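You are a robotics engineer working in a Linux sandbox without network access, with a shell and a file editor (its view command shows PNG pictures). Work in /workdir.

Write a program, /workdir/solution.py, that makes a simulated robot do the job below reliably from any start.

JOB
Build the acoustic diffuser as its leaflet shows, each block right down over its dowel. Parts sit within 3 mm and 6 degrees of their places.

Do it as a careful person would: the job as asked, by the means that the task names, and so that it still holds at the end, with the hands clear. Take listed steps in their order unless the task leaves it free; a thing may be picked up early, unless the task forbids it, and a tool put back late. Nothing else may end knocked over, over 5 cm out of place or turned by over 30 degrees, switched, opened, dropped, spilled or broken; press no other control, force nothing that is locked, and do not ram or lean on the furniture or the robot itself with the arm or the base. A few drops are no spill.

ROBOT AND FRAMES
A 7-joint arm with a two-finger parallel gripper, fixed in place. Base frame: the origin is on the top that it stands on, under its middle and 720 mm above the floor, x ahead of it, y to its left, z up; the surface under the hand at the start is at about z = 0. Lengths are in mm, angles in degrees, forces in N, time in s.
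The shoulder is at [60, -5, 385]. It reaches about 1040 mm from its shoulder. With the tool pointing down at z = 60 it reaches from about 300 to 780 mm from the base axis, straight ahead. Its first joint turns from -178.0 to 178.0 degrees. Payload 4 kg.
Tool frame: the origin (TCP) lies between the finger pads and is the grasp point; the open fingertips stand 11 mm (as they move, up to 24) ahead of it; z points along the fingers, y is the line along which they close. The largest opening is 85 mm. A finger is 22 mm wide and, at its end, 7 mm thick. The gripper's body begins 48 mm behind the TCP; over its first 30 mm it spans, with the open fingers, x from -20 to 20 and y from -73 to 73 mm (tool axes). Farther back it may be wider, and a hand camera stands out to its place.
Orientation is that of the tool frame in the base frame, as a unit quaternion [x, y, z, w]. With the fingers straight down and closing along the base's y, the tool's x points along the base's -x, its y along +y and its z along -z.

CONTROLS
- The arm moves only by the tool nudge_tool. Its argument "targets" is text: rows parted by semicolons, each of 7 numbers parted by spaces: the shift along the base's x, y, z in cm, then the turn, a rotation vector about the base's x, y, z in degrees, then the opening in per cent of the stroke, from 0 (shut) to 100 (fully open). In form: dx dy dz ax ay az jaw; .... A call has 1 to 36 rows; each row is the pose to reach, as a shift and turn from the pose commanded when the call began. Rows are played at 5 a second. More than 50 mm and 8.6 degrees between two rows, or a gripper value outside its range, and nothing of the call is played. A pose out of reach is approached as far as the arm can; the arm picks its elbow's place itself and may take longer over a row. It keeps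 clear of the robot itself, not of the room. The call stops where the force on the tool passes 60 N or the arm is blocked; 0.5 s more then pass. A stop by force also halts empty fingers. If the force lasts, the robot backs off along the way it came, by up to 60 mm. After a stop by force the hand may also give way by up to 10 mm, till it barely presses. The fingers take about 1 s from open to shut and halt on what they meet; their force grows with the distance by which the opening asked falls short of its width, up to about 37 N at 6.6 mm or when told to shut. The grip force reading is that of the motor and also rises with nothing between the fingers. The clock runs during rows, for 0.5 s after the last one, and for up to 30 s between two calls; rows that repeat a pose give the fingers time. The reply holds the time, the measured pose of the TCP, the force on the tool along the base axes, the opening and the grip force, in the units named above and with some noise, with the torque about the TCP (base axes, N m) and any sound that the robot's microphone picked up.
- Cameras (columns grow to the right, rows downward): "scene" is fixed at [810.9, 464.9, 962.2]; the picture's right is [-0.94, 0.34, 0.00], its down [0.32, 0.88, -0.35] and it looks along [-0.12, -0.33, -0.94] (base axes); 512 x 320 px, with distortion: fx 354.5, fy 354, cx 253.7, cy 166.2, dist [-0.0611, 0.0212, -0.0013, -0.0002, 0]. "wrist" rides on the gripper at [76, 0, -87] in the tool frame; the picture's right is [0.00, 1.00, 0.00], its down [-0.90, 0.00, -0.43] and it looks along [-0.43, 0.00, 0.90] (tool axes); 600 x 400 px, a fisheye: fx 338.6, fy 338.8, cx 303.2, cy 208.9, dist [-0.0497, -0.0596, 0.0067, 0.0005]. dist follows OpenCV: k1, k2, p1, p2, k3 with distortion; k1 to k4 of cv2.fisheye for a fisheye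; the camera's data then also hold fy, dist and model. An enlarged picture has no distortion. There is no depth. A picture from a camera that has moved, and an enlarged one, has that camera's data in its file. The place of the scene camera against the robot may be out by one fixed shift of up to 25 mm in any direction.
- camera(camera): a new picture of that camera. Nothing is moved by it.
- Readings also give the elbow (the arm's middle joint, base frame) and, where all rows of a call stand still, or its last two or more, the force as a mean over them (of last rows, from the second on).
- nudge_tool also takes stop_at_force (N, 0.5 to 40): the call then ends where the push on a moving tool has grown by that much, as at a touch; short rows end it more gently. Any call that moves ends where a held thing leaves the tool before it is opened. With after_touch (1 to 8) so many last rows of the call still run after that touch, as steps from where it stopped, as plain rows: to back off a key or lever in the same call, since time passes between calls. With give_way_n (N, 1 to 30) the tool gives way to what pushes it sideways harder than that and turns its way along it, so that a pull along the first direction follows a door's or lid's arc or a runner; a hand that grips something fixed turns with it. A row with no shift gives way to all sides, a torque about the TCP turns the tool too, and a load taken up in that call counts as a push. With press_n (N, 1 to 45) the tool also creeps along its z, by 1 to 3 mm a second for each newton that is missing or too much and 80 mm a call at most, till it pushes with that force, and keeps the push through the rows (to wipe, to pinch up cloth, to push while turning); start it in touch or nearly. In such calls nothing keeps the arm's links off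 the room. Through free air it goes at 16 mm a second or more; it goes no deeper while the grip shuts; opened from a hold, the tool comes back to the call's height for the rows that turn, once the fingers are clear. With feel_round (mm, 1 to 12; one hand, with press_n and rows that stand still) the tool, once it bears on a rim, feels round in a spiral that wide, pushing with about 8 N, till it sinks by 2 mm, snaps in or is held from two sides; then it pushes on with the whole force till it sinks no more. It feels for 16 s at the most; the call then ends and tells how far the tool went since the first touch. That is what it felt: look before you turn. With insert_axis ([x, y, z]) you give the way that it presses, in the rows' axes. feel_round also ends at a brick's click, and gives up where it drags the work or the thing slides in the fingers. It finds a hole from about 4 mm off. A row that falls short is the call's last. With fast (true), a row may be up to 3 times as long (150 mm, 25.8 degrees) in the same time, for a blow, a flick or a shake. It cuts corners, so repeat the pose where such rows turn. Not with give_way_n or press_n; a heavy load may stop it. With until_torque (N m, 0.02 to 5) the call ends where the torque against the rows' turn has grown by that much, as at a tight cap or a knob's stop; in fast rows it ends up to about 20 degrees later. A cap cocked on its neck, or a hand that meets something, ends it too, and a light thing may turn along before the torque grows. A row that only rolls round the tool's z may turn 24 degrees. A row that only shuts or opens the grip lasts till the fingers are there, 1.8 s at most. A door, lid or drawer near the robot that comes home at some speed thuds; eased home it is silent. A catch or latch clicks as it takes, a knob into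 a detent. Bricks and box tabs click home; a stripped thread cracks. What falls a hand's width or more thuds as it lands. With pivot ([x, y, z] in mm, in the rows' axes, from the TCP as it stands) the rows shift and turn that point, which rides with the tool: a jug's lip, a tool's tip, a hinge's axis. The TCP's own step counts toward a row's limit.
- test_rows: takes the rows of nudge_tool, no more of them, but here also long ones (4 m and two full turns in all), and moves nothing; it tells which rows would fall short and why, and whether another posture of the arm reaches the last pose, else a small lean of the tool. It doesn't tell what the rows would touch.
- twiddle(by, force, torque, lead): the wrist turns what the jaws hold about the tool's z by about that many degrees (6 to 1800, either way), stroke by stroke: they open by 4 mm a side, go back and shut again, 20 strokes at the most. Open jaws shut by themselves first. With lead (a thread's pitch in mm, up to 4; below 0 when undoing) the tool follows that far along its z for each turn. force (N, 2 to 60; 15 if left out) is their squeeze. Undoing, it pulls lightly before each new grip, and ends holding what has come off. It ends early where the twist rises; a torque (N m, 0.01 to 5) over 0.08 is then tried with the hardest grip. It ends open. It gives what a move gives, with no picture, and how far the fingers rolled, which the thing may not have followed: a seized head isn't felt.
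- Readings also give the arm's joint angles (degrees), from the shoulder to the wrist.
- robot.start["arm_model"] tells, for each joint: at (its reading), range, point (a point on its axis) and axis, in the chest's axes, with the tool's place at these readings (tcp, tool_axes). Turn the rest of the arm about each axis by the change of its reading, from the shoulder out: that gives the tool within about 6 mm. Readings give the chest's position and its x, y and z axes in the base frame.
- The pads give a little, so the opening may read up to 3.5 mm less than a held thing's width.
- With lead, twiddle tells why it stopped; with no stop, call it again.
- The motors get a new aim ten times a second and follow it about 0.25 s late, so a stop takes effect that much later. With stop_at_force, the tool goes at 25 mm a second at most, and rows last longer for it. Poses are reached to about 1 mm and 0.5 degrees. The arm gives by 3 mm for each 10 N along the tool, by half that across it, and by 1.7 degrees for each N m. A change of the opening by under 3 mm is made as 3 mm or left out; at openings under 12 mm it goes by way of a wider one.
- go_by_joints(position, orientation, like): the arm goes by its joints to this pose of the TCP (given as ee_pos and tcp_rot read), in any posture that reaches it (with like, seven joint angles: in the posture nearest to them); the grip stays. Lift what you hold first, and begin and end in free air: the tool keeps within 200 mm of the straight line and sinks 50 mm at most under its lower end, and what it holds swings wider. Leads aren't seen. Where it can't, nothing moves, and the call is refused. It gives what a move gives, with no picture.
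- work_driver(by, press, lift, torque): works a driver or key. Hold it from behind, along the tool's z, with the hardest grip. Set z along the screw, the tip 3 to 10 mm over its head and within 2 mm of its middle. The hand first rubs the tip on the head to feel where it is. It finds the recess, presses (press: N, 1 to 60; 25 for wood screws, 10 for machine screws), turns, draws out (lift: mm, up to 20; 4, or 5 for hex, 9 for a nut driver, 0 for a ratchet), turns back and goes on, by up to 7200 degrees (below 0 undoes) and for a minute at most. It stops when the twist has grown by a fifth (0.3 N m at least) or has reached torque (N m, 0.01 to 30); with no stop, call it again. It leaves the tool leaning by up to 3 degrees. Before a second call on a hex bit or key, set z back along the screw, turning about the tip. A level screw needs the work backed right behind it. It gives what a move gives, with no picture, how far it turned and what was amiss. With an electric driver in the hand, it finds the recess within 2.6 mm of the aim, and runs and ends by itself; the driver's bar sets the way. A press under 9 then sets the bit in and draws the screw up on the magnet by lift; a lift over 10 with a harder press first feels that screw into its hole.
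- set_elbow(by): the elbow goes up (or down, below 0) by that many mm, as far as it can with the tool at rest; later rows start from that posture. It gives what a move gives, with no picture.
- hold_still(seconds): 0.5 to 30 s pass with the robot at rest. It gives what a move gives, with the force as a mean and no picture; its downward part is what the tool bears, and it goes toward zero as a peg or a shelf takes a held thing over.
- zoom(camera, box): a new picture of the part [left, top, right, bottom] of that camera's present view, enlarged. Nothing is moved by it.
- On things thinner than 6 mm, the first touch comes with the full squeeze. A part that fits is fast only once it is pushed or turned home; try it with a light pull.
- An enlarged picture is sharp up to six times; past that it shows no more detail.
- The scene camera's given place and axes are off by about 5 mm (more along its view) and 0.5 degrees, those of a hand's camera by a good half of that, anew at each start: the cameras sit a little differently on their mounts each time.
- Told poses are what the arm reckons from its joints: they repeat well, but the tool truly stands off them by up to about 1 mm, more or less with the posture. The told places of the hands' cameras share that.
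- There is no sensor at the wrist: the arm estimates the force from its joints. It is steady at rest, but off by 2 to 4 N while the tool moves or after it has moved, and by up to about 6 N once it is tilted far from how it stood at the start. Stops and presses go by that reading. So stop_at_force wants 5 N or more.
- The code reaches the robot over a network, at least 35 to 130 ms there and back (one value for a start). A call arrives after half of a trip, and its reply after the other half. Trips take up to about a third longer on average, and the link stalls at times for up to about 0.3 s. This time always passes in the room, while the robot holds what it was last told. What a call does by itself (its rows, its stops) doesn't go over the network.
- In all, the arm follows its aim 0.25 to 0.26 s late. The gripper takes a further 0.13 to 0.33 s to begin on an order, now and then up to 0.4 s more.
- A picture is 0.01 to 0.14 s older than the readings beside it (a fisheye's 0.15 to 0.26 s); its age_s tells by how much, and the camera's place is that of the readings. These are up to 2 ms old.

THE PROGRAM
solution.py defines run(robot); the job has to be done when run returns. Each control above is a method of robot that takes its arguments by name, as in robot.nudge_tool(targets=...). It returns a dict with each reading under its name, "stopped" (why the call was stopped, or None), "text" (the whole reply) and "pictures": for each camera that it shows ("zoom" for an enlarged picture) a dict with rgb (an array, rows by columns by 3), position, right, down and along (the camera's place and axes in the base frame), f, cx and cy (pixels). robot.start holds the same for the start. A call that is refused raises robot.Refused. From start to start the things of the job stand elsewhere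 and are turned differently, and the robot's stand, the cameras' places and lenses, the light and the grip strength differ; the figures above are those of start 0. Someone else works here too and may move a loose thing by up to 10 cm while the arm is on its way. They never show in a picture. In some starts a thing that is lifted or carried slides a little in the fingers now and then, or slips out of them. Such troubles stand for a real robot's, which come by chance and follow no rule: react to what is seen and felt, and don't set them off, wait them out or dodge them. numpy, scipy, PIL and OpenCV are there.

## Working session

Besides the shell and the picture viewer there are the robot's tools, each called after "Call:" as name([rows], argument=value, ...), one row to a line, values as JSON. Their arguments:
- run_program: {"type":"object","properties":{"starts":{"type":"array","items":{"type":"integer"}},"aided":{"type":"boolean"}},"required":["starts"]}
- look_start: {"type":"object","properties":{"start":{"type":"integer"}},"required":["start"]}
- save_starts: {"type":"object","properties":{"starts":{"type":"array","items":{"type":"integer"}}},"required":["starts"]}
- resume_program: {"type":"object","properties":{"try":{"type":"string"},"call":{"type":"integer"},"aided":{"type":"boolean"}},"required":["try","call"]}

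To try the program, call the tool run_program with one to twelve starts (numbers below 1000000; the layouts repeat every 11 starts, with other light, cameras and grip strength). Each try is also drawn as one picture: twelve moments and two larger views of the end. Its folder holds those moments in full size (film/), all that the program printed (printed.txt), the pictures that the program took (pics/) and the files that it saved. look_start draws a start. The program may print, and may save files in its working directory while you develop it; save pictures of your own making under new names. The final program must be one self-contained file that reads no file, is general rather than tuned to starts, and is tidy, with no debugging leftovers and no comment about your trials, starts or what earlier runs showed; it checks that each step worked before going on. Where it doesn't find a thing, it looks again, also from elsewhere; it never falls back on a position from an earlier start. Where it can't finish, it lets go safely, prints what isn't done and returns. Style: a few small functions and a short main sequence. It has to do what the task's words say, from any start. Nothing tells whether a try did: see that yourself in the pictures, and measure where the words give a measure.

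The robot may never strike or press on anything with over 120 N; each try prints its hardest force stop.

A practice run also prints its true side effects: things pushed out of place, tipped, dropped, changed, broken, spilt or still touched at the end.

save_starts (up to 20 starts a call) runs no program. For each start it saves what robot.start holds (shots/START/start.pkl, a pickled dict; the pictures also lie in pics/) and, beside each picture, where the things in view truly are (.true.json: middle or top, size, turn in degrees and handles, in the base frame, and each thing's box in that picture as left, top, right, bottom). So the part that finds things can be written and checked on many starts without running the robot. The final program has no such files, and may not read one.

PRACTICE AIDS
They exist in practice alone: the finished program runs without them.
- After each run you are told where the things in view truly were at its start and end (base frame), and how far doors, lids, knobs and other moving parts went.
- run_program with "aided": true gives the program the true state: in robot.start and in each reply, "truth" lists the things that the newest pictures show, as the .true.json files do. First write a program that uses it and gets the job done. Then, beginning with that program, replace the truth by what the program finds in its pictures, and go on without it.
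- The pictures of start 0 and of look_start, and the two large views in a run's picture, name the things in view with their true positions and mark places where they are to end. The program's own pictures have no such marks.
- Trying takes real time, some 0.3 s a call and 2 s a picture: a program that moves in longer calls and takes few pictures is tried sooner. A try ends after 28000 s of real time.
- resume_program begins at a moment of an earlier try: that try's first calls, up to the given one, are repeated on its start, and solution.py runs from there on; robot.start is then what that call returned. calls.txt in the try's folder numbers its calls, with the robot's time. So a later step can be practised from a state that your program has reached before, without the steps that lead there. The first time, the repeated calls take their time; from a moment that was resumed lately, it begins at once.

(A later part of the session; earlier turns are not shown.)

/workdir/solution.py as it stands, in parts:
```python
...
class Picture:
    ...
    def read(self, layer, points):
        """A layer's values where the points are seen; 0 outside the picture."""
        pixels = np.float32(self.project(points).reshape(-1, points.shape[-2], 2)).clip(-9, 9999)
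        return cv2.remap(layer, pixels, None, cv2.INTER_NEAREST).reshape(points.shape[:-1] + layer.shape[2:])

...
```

View /workdir/tmp/s203b.png

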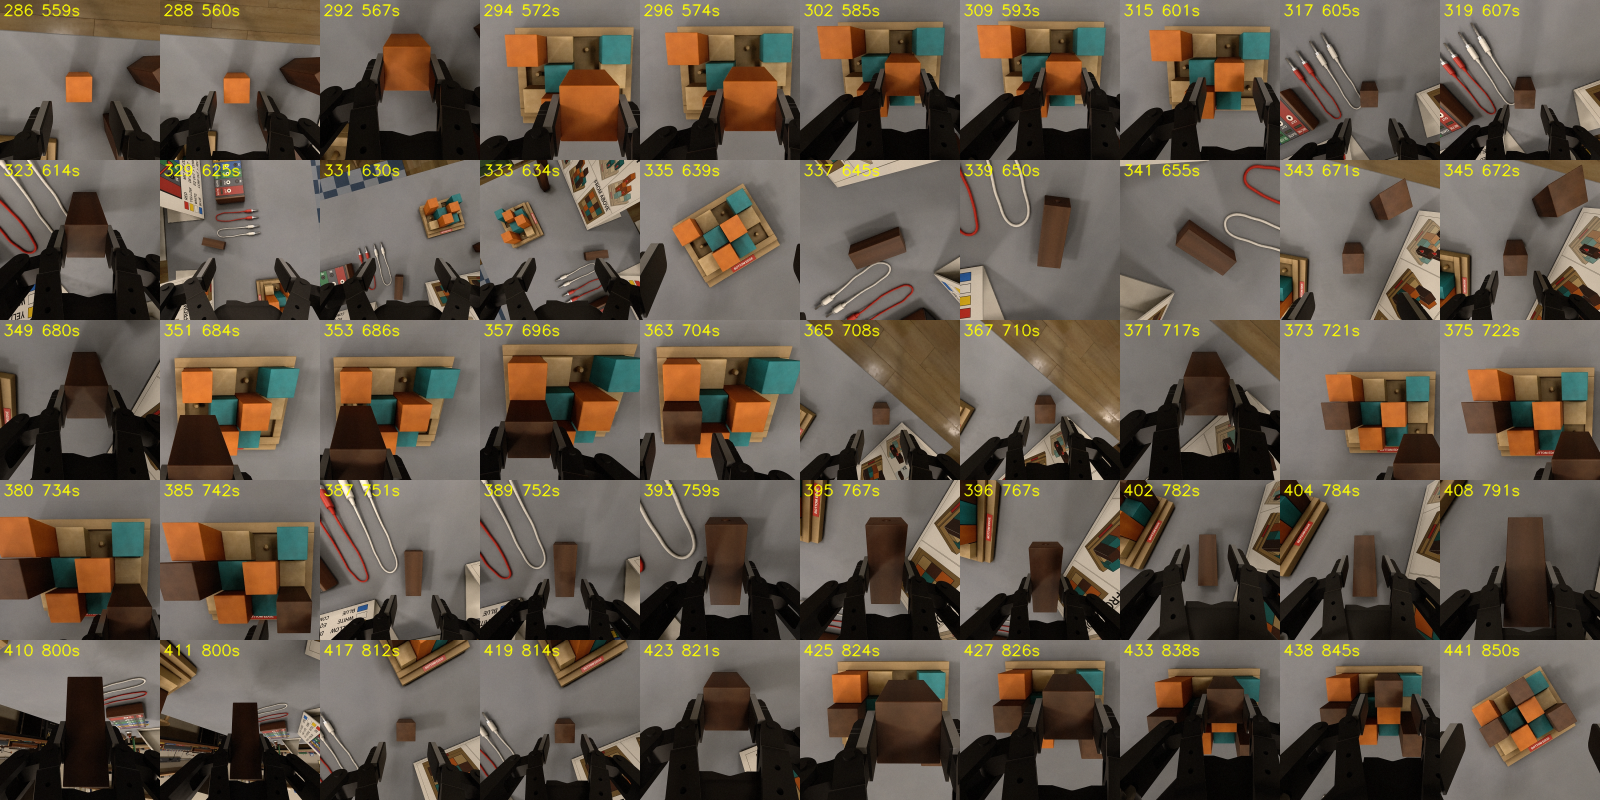

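View /workdir/tmp/s202.png

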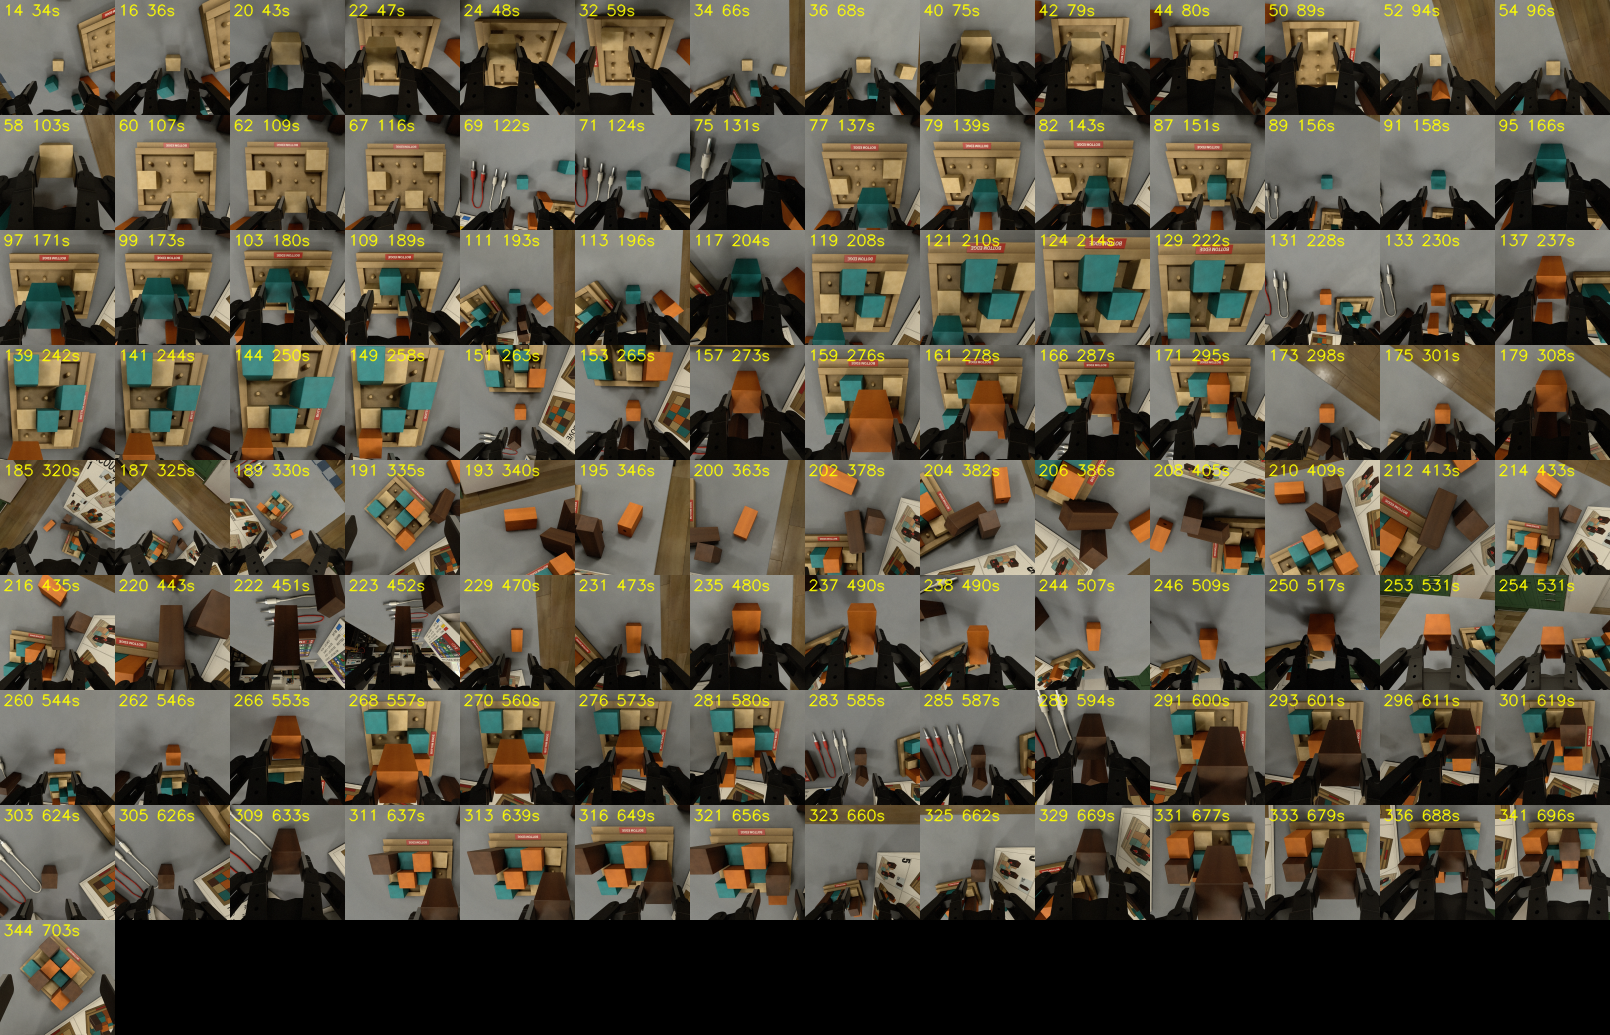

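View /workdir/tmp/s211.png

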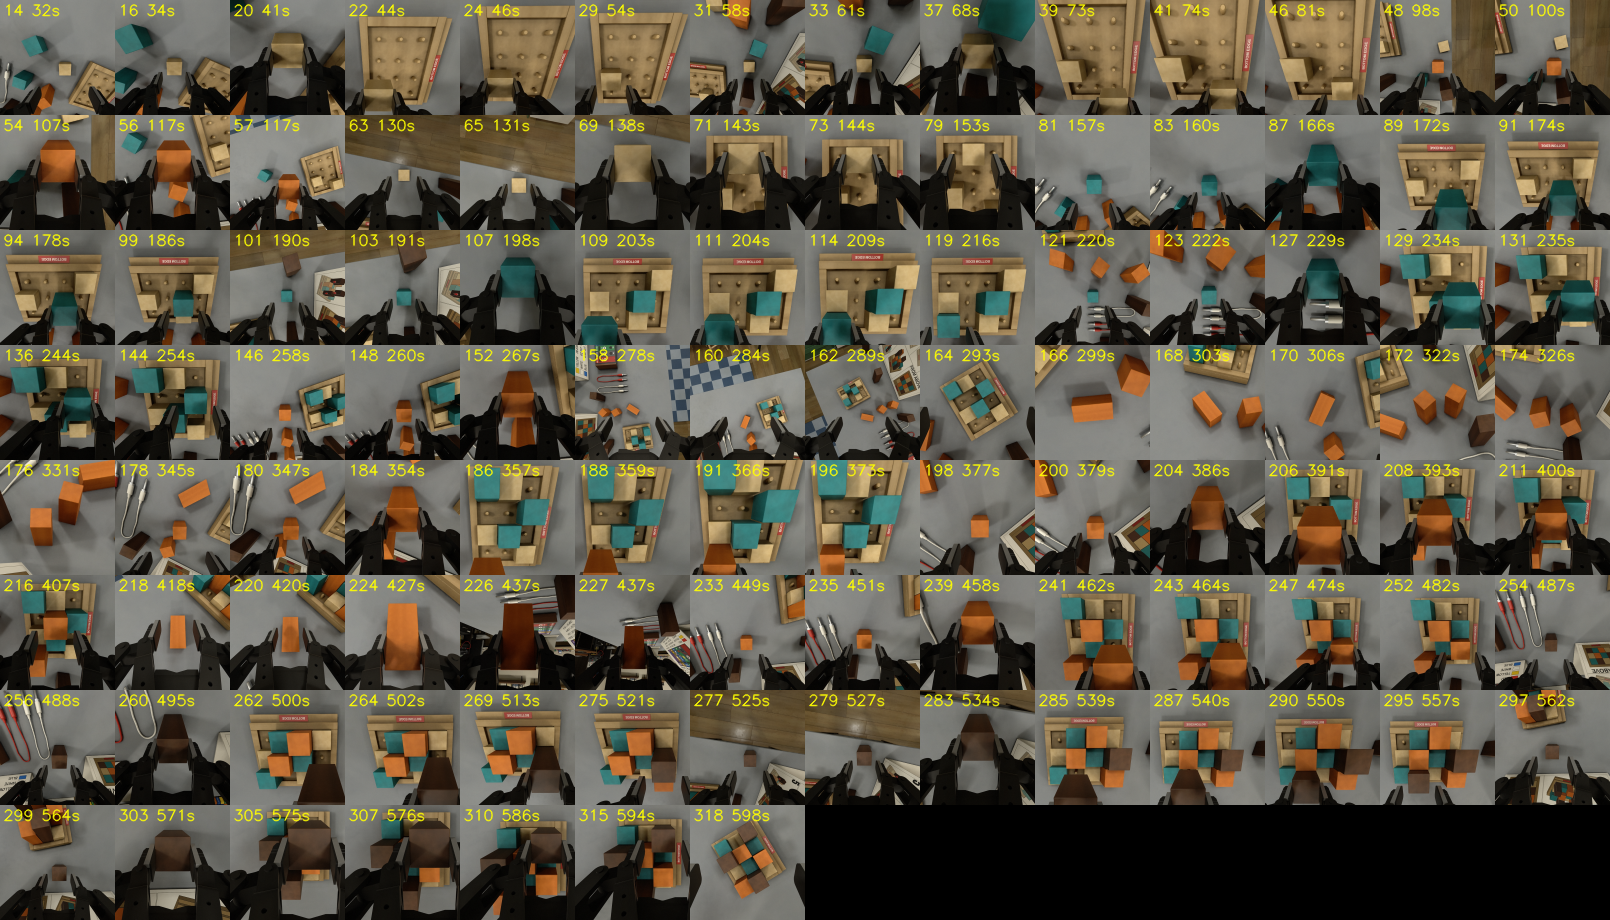

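View /workdir/tmp/s210.png

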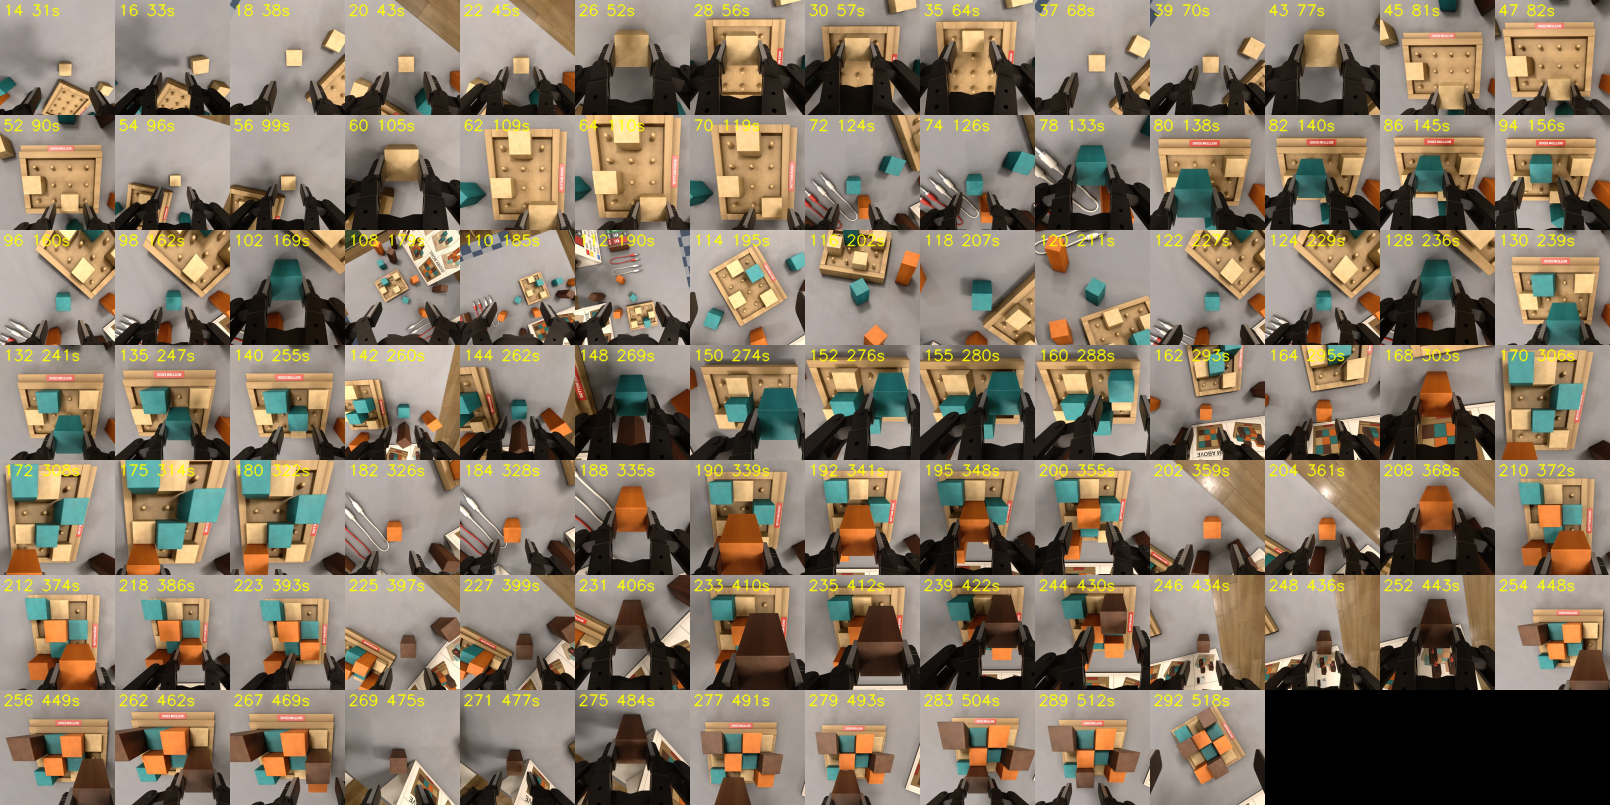

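View /workdir/tmp/s206.png

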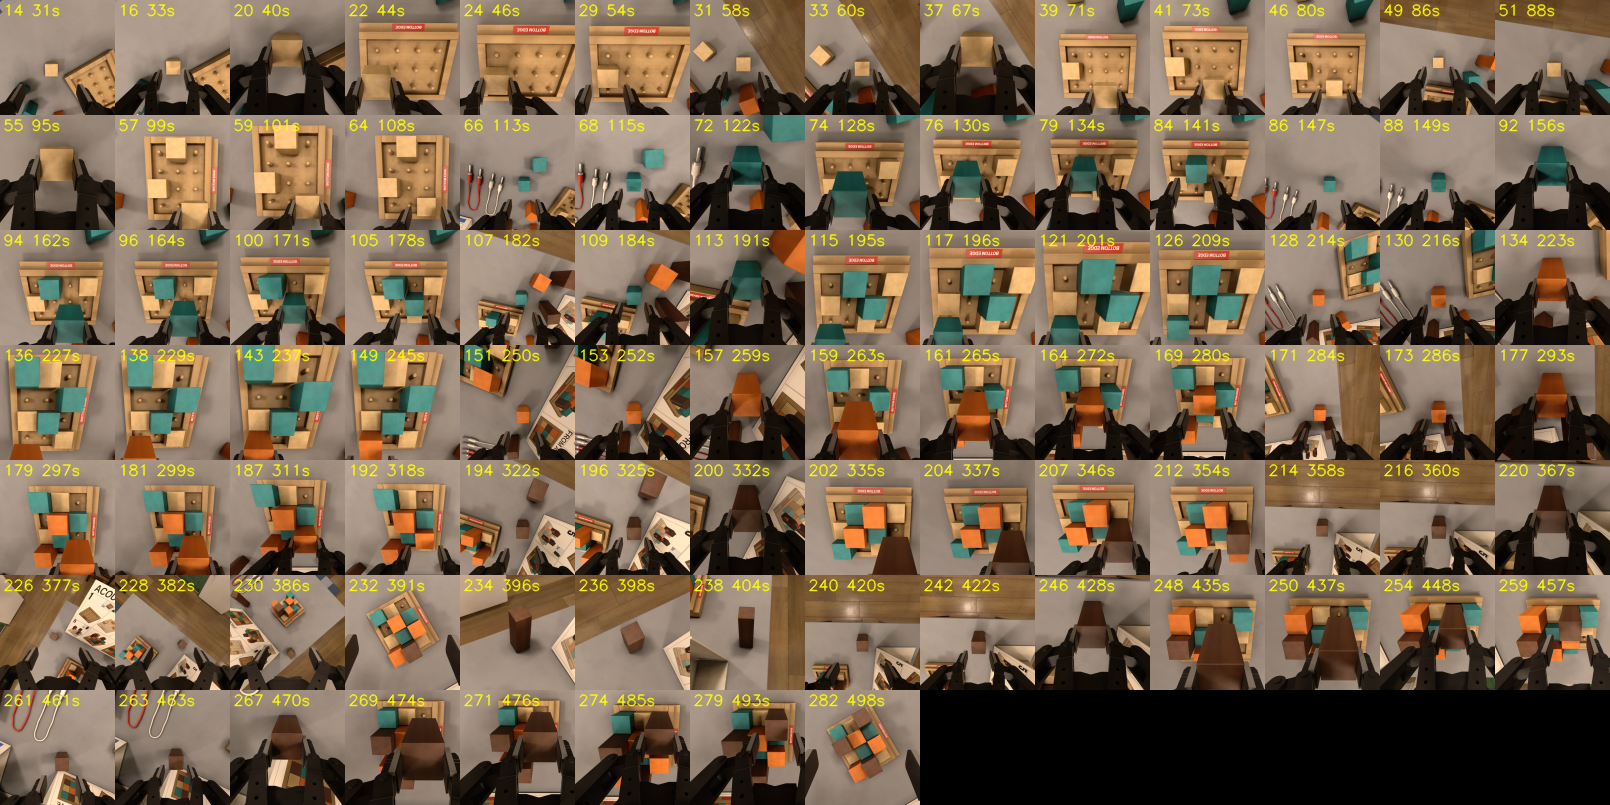

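View /workdir/tmp/s205.png

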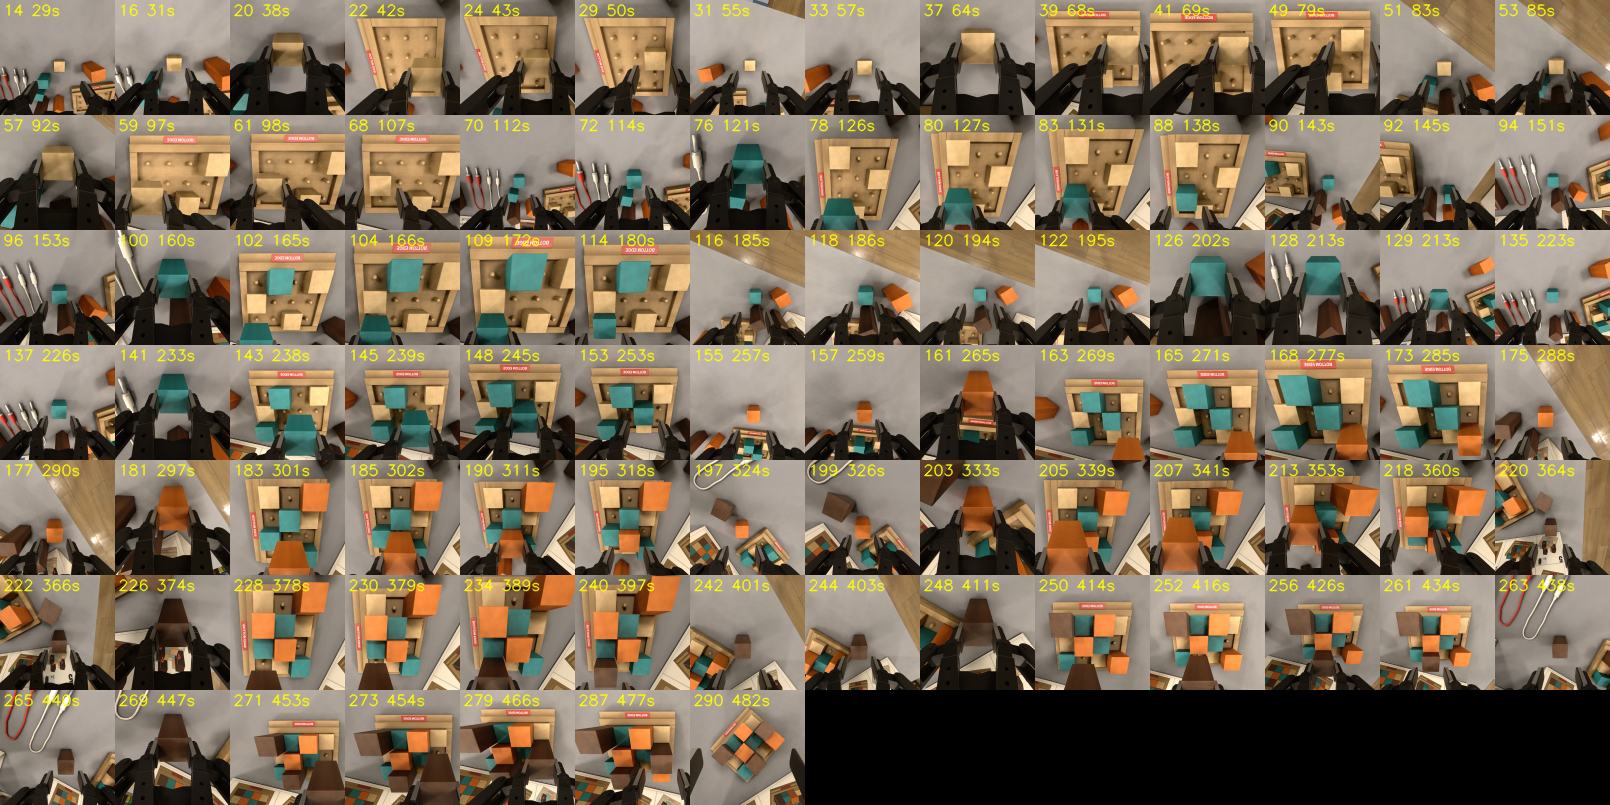

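View /workdir/tmp/s209.png

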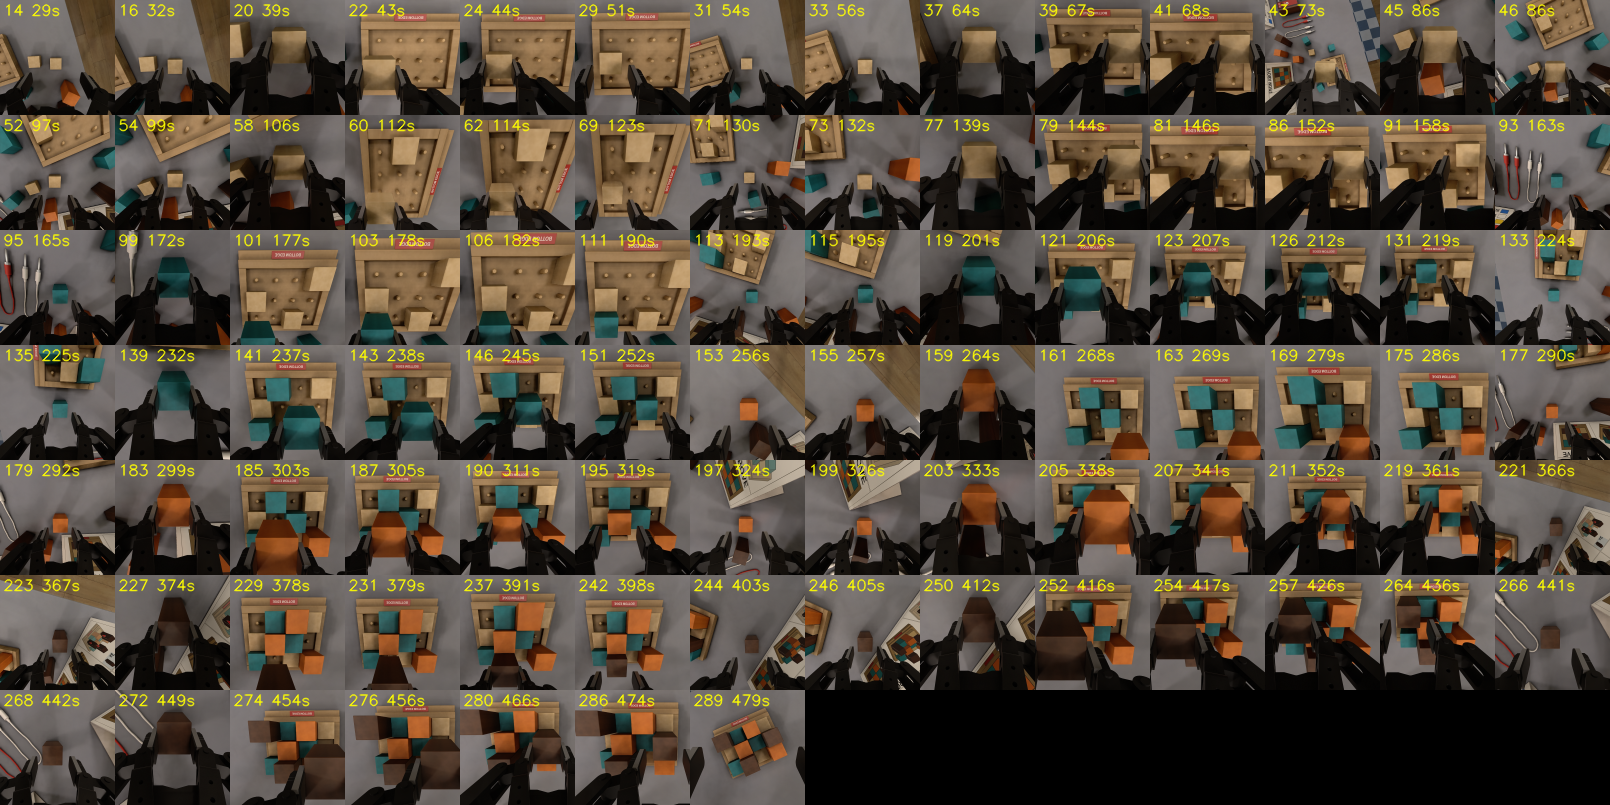

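View /workdir/tmp/s200.png

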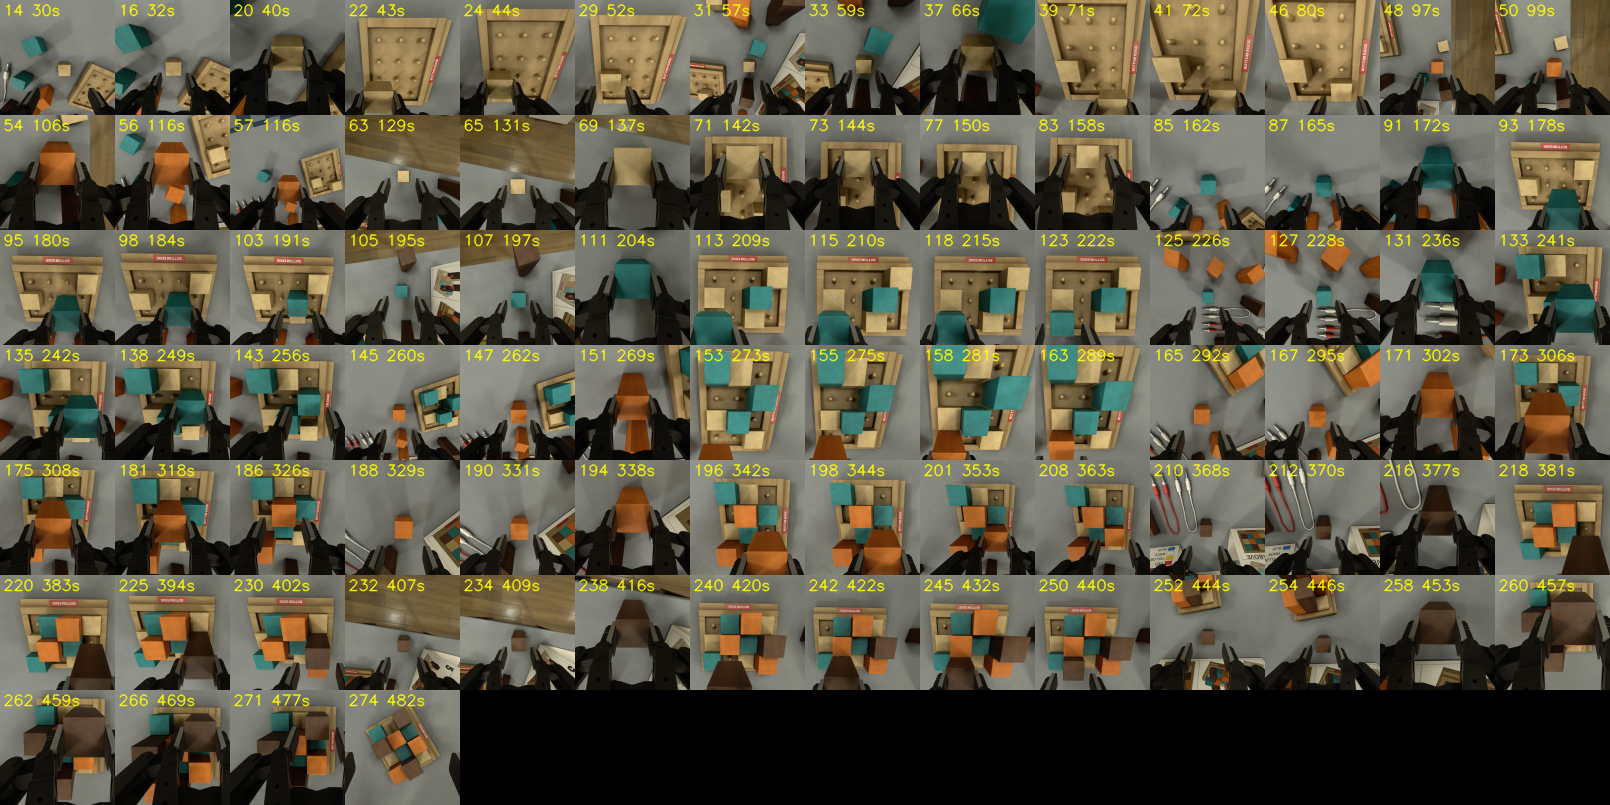

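View /workdir/tmp/s207.png

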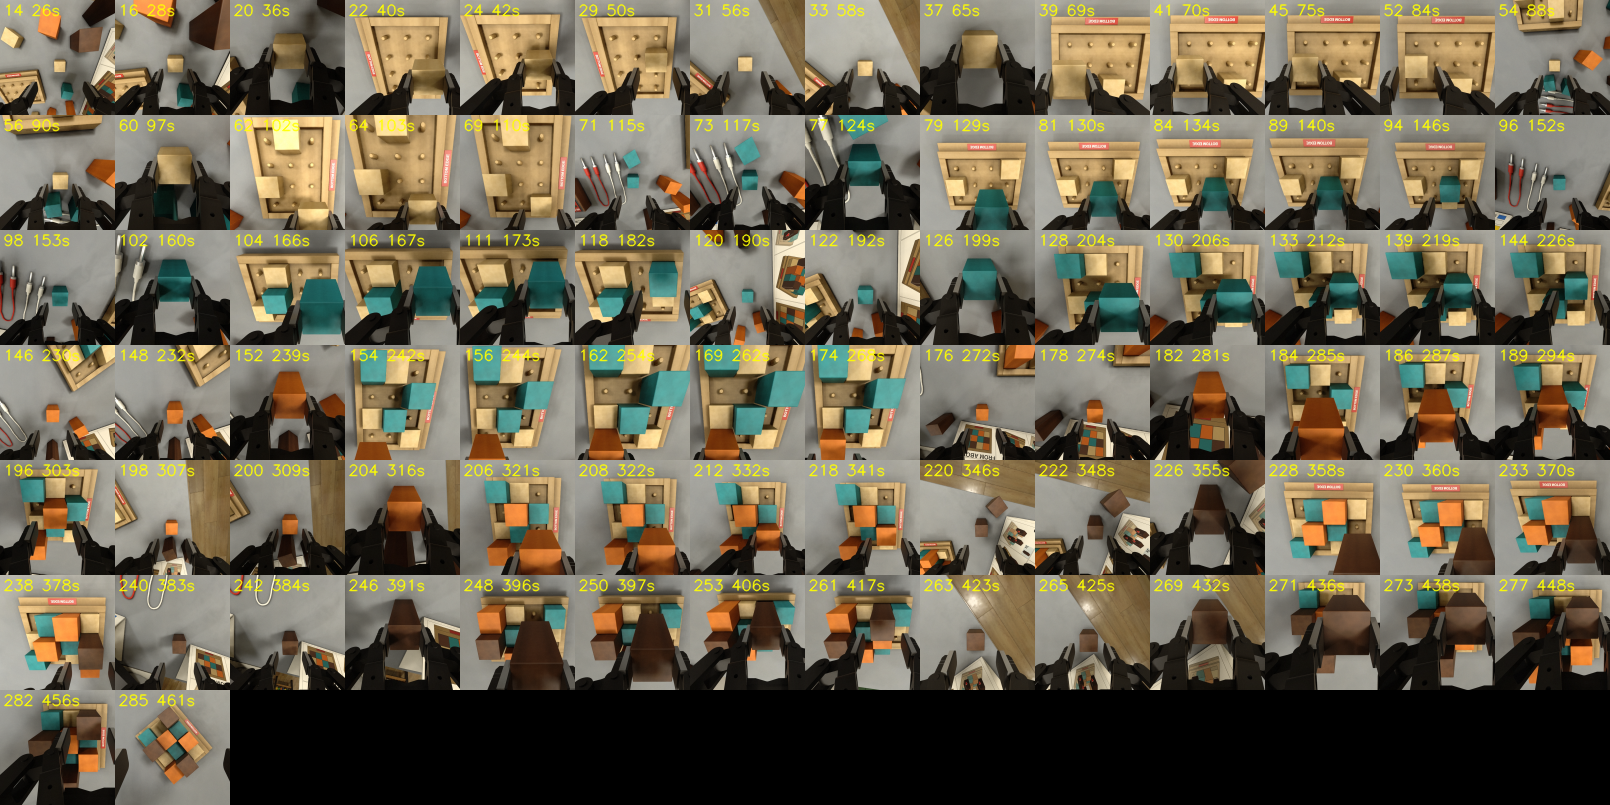

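View /workdir/tmp/s201.png

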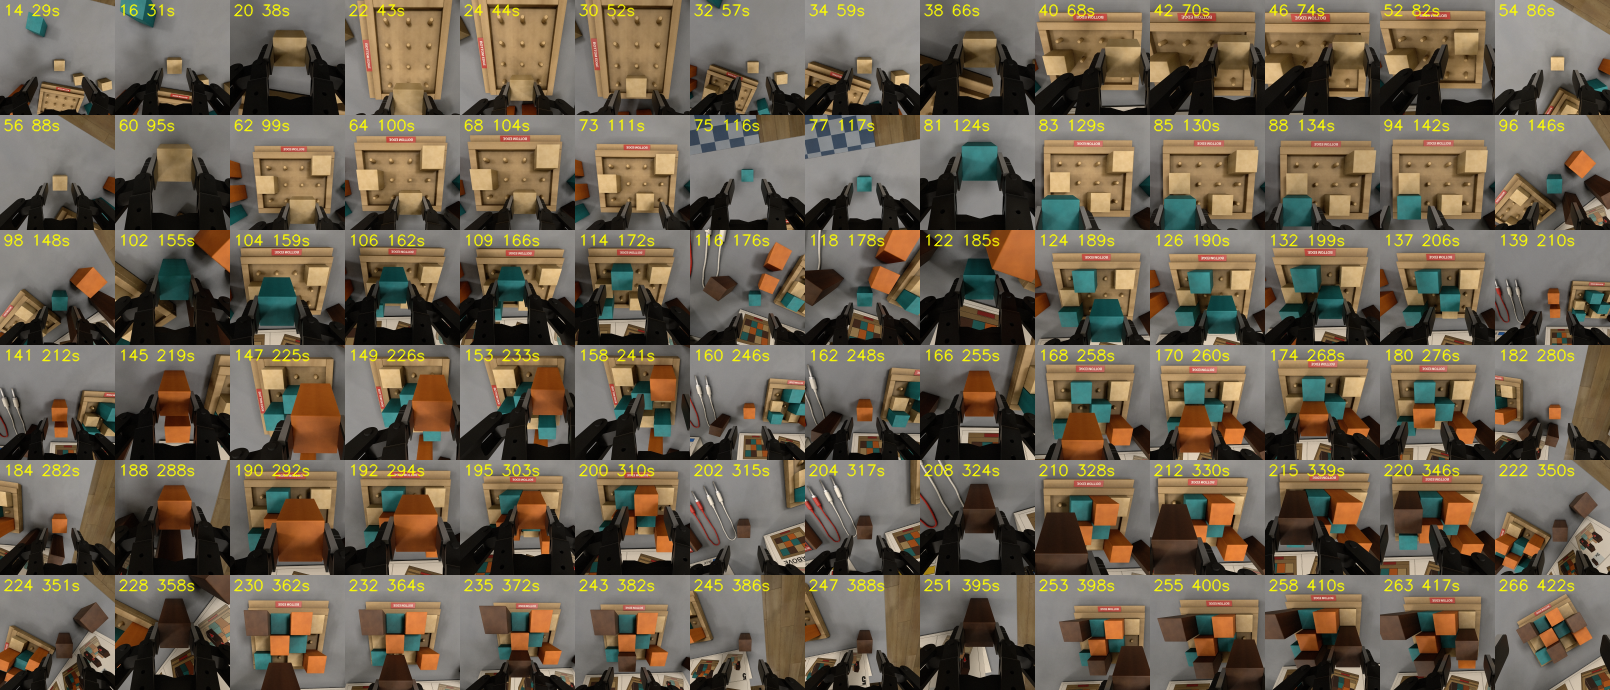

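View /workdir/tmp/s204.png

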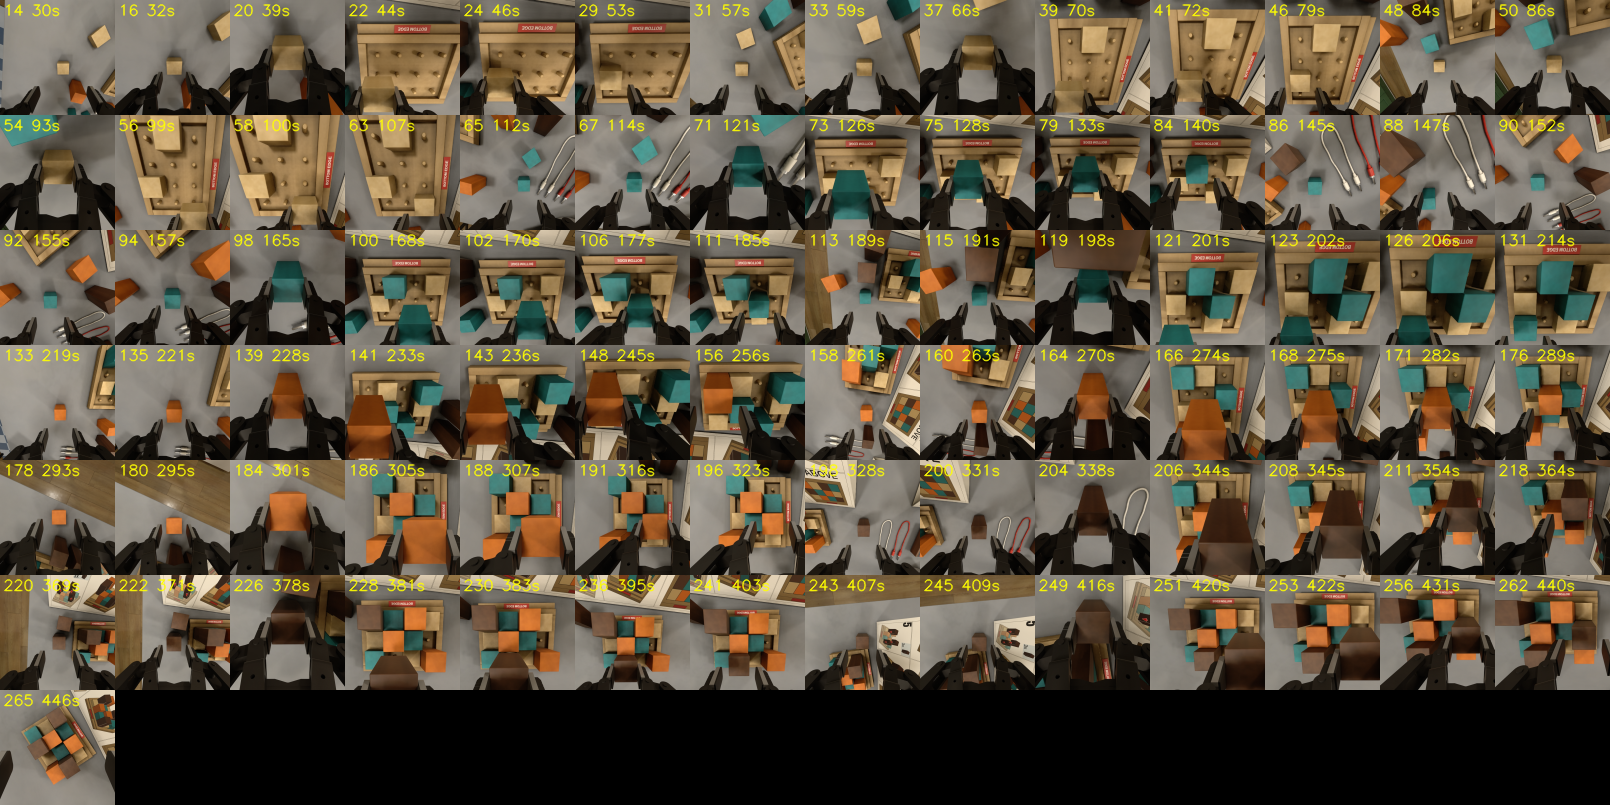

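View /workdir/tmp/s208.png

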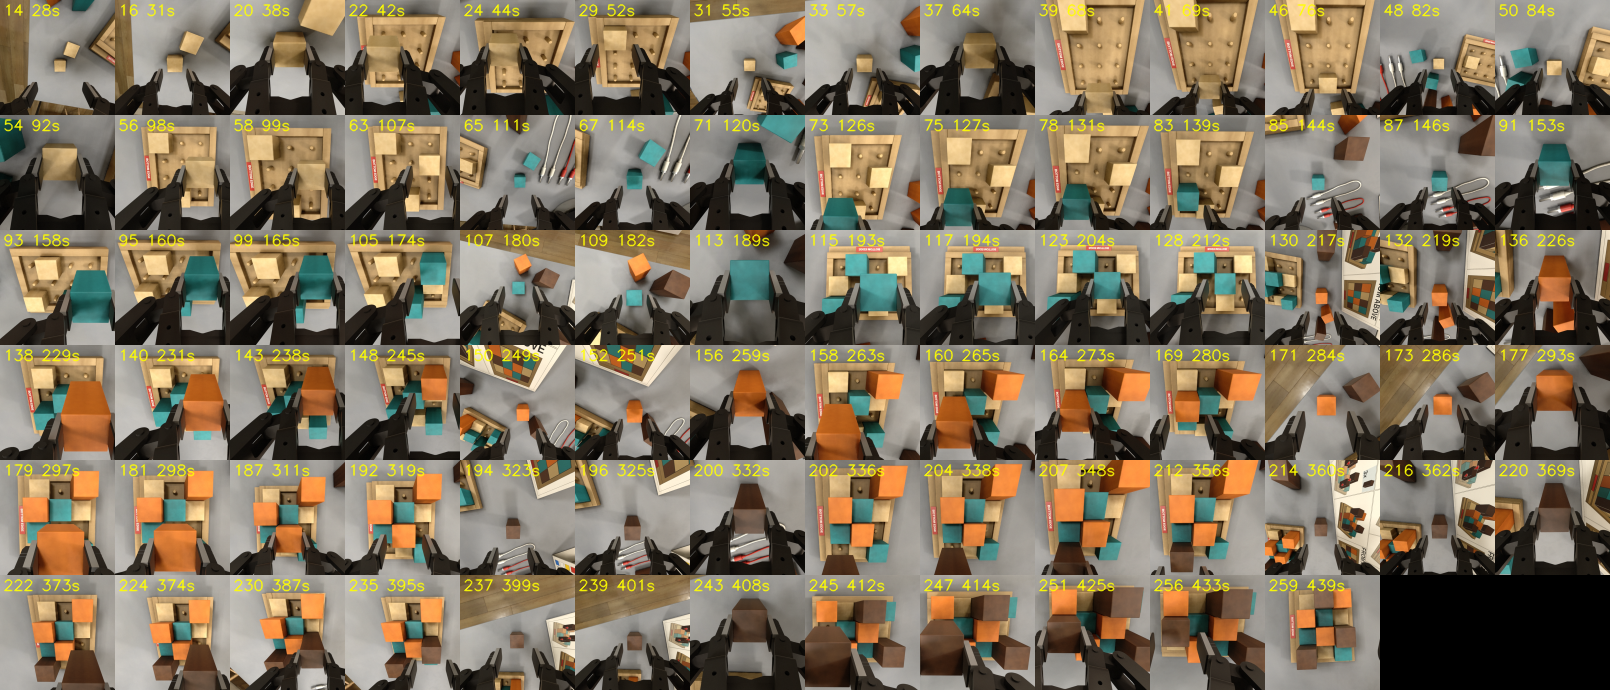

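```bash
cd /workdir && for d in runs/032_*; do cmp $d/solution.py solution.py && echo same; done | sort | uniq -c; python3 -c "import ast;ast.parse(open('solution.py').read());print('ok')"; grep -nE "truth|open\(|imwrite|pickle|\.json|time\.sleep" solution.py
```

```text
     12 same
ok
```

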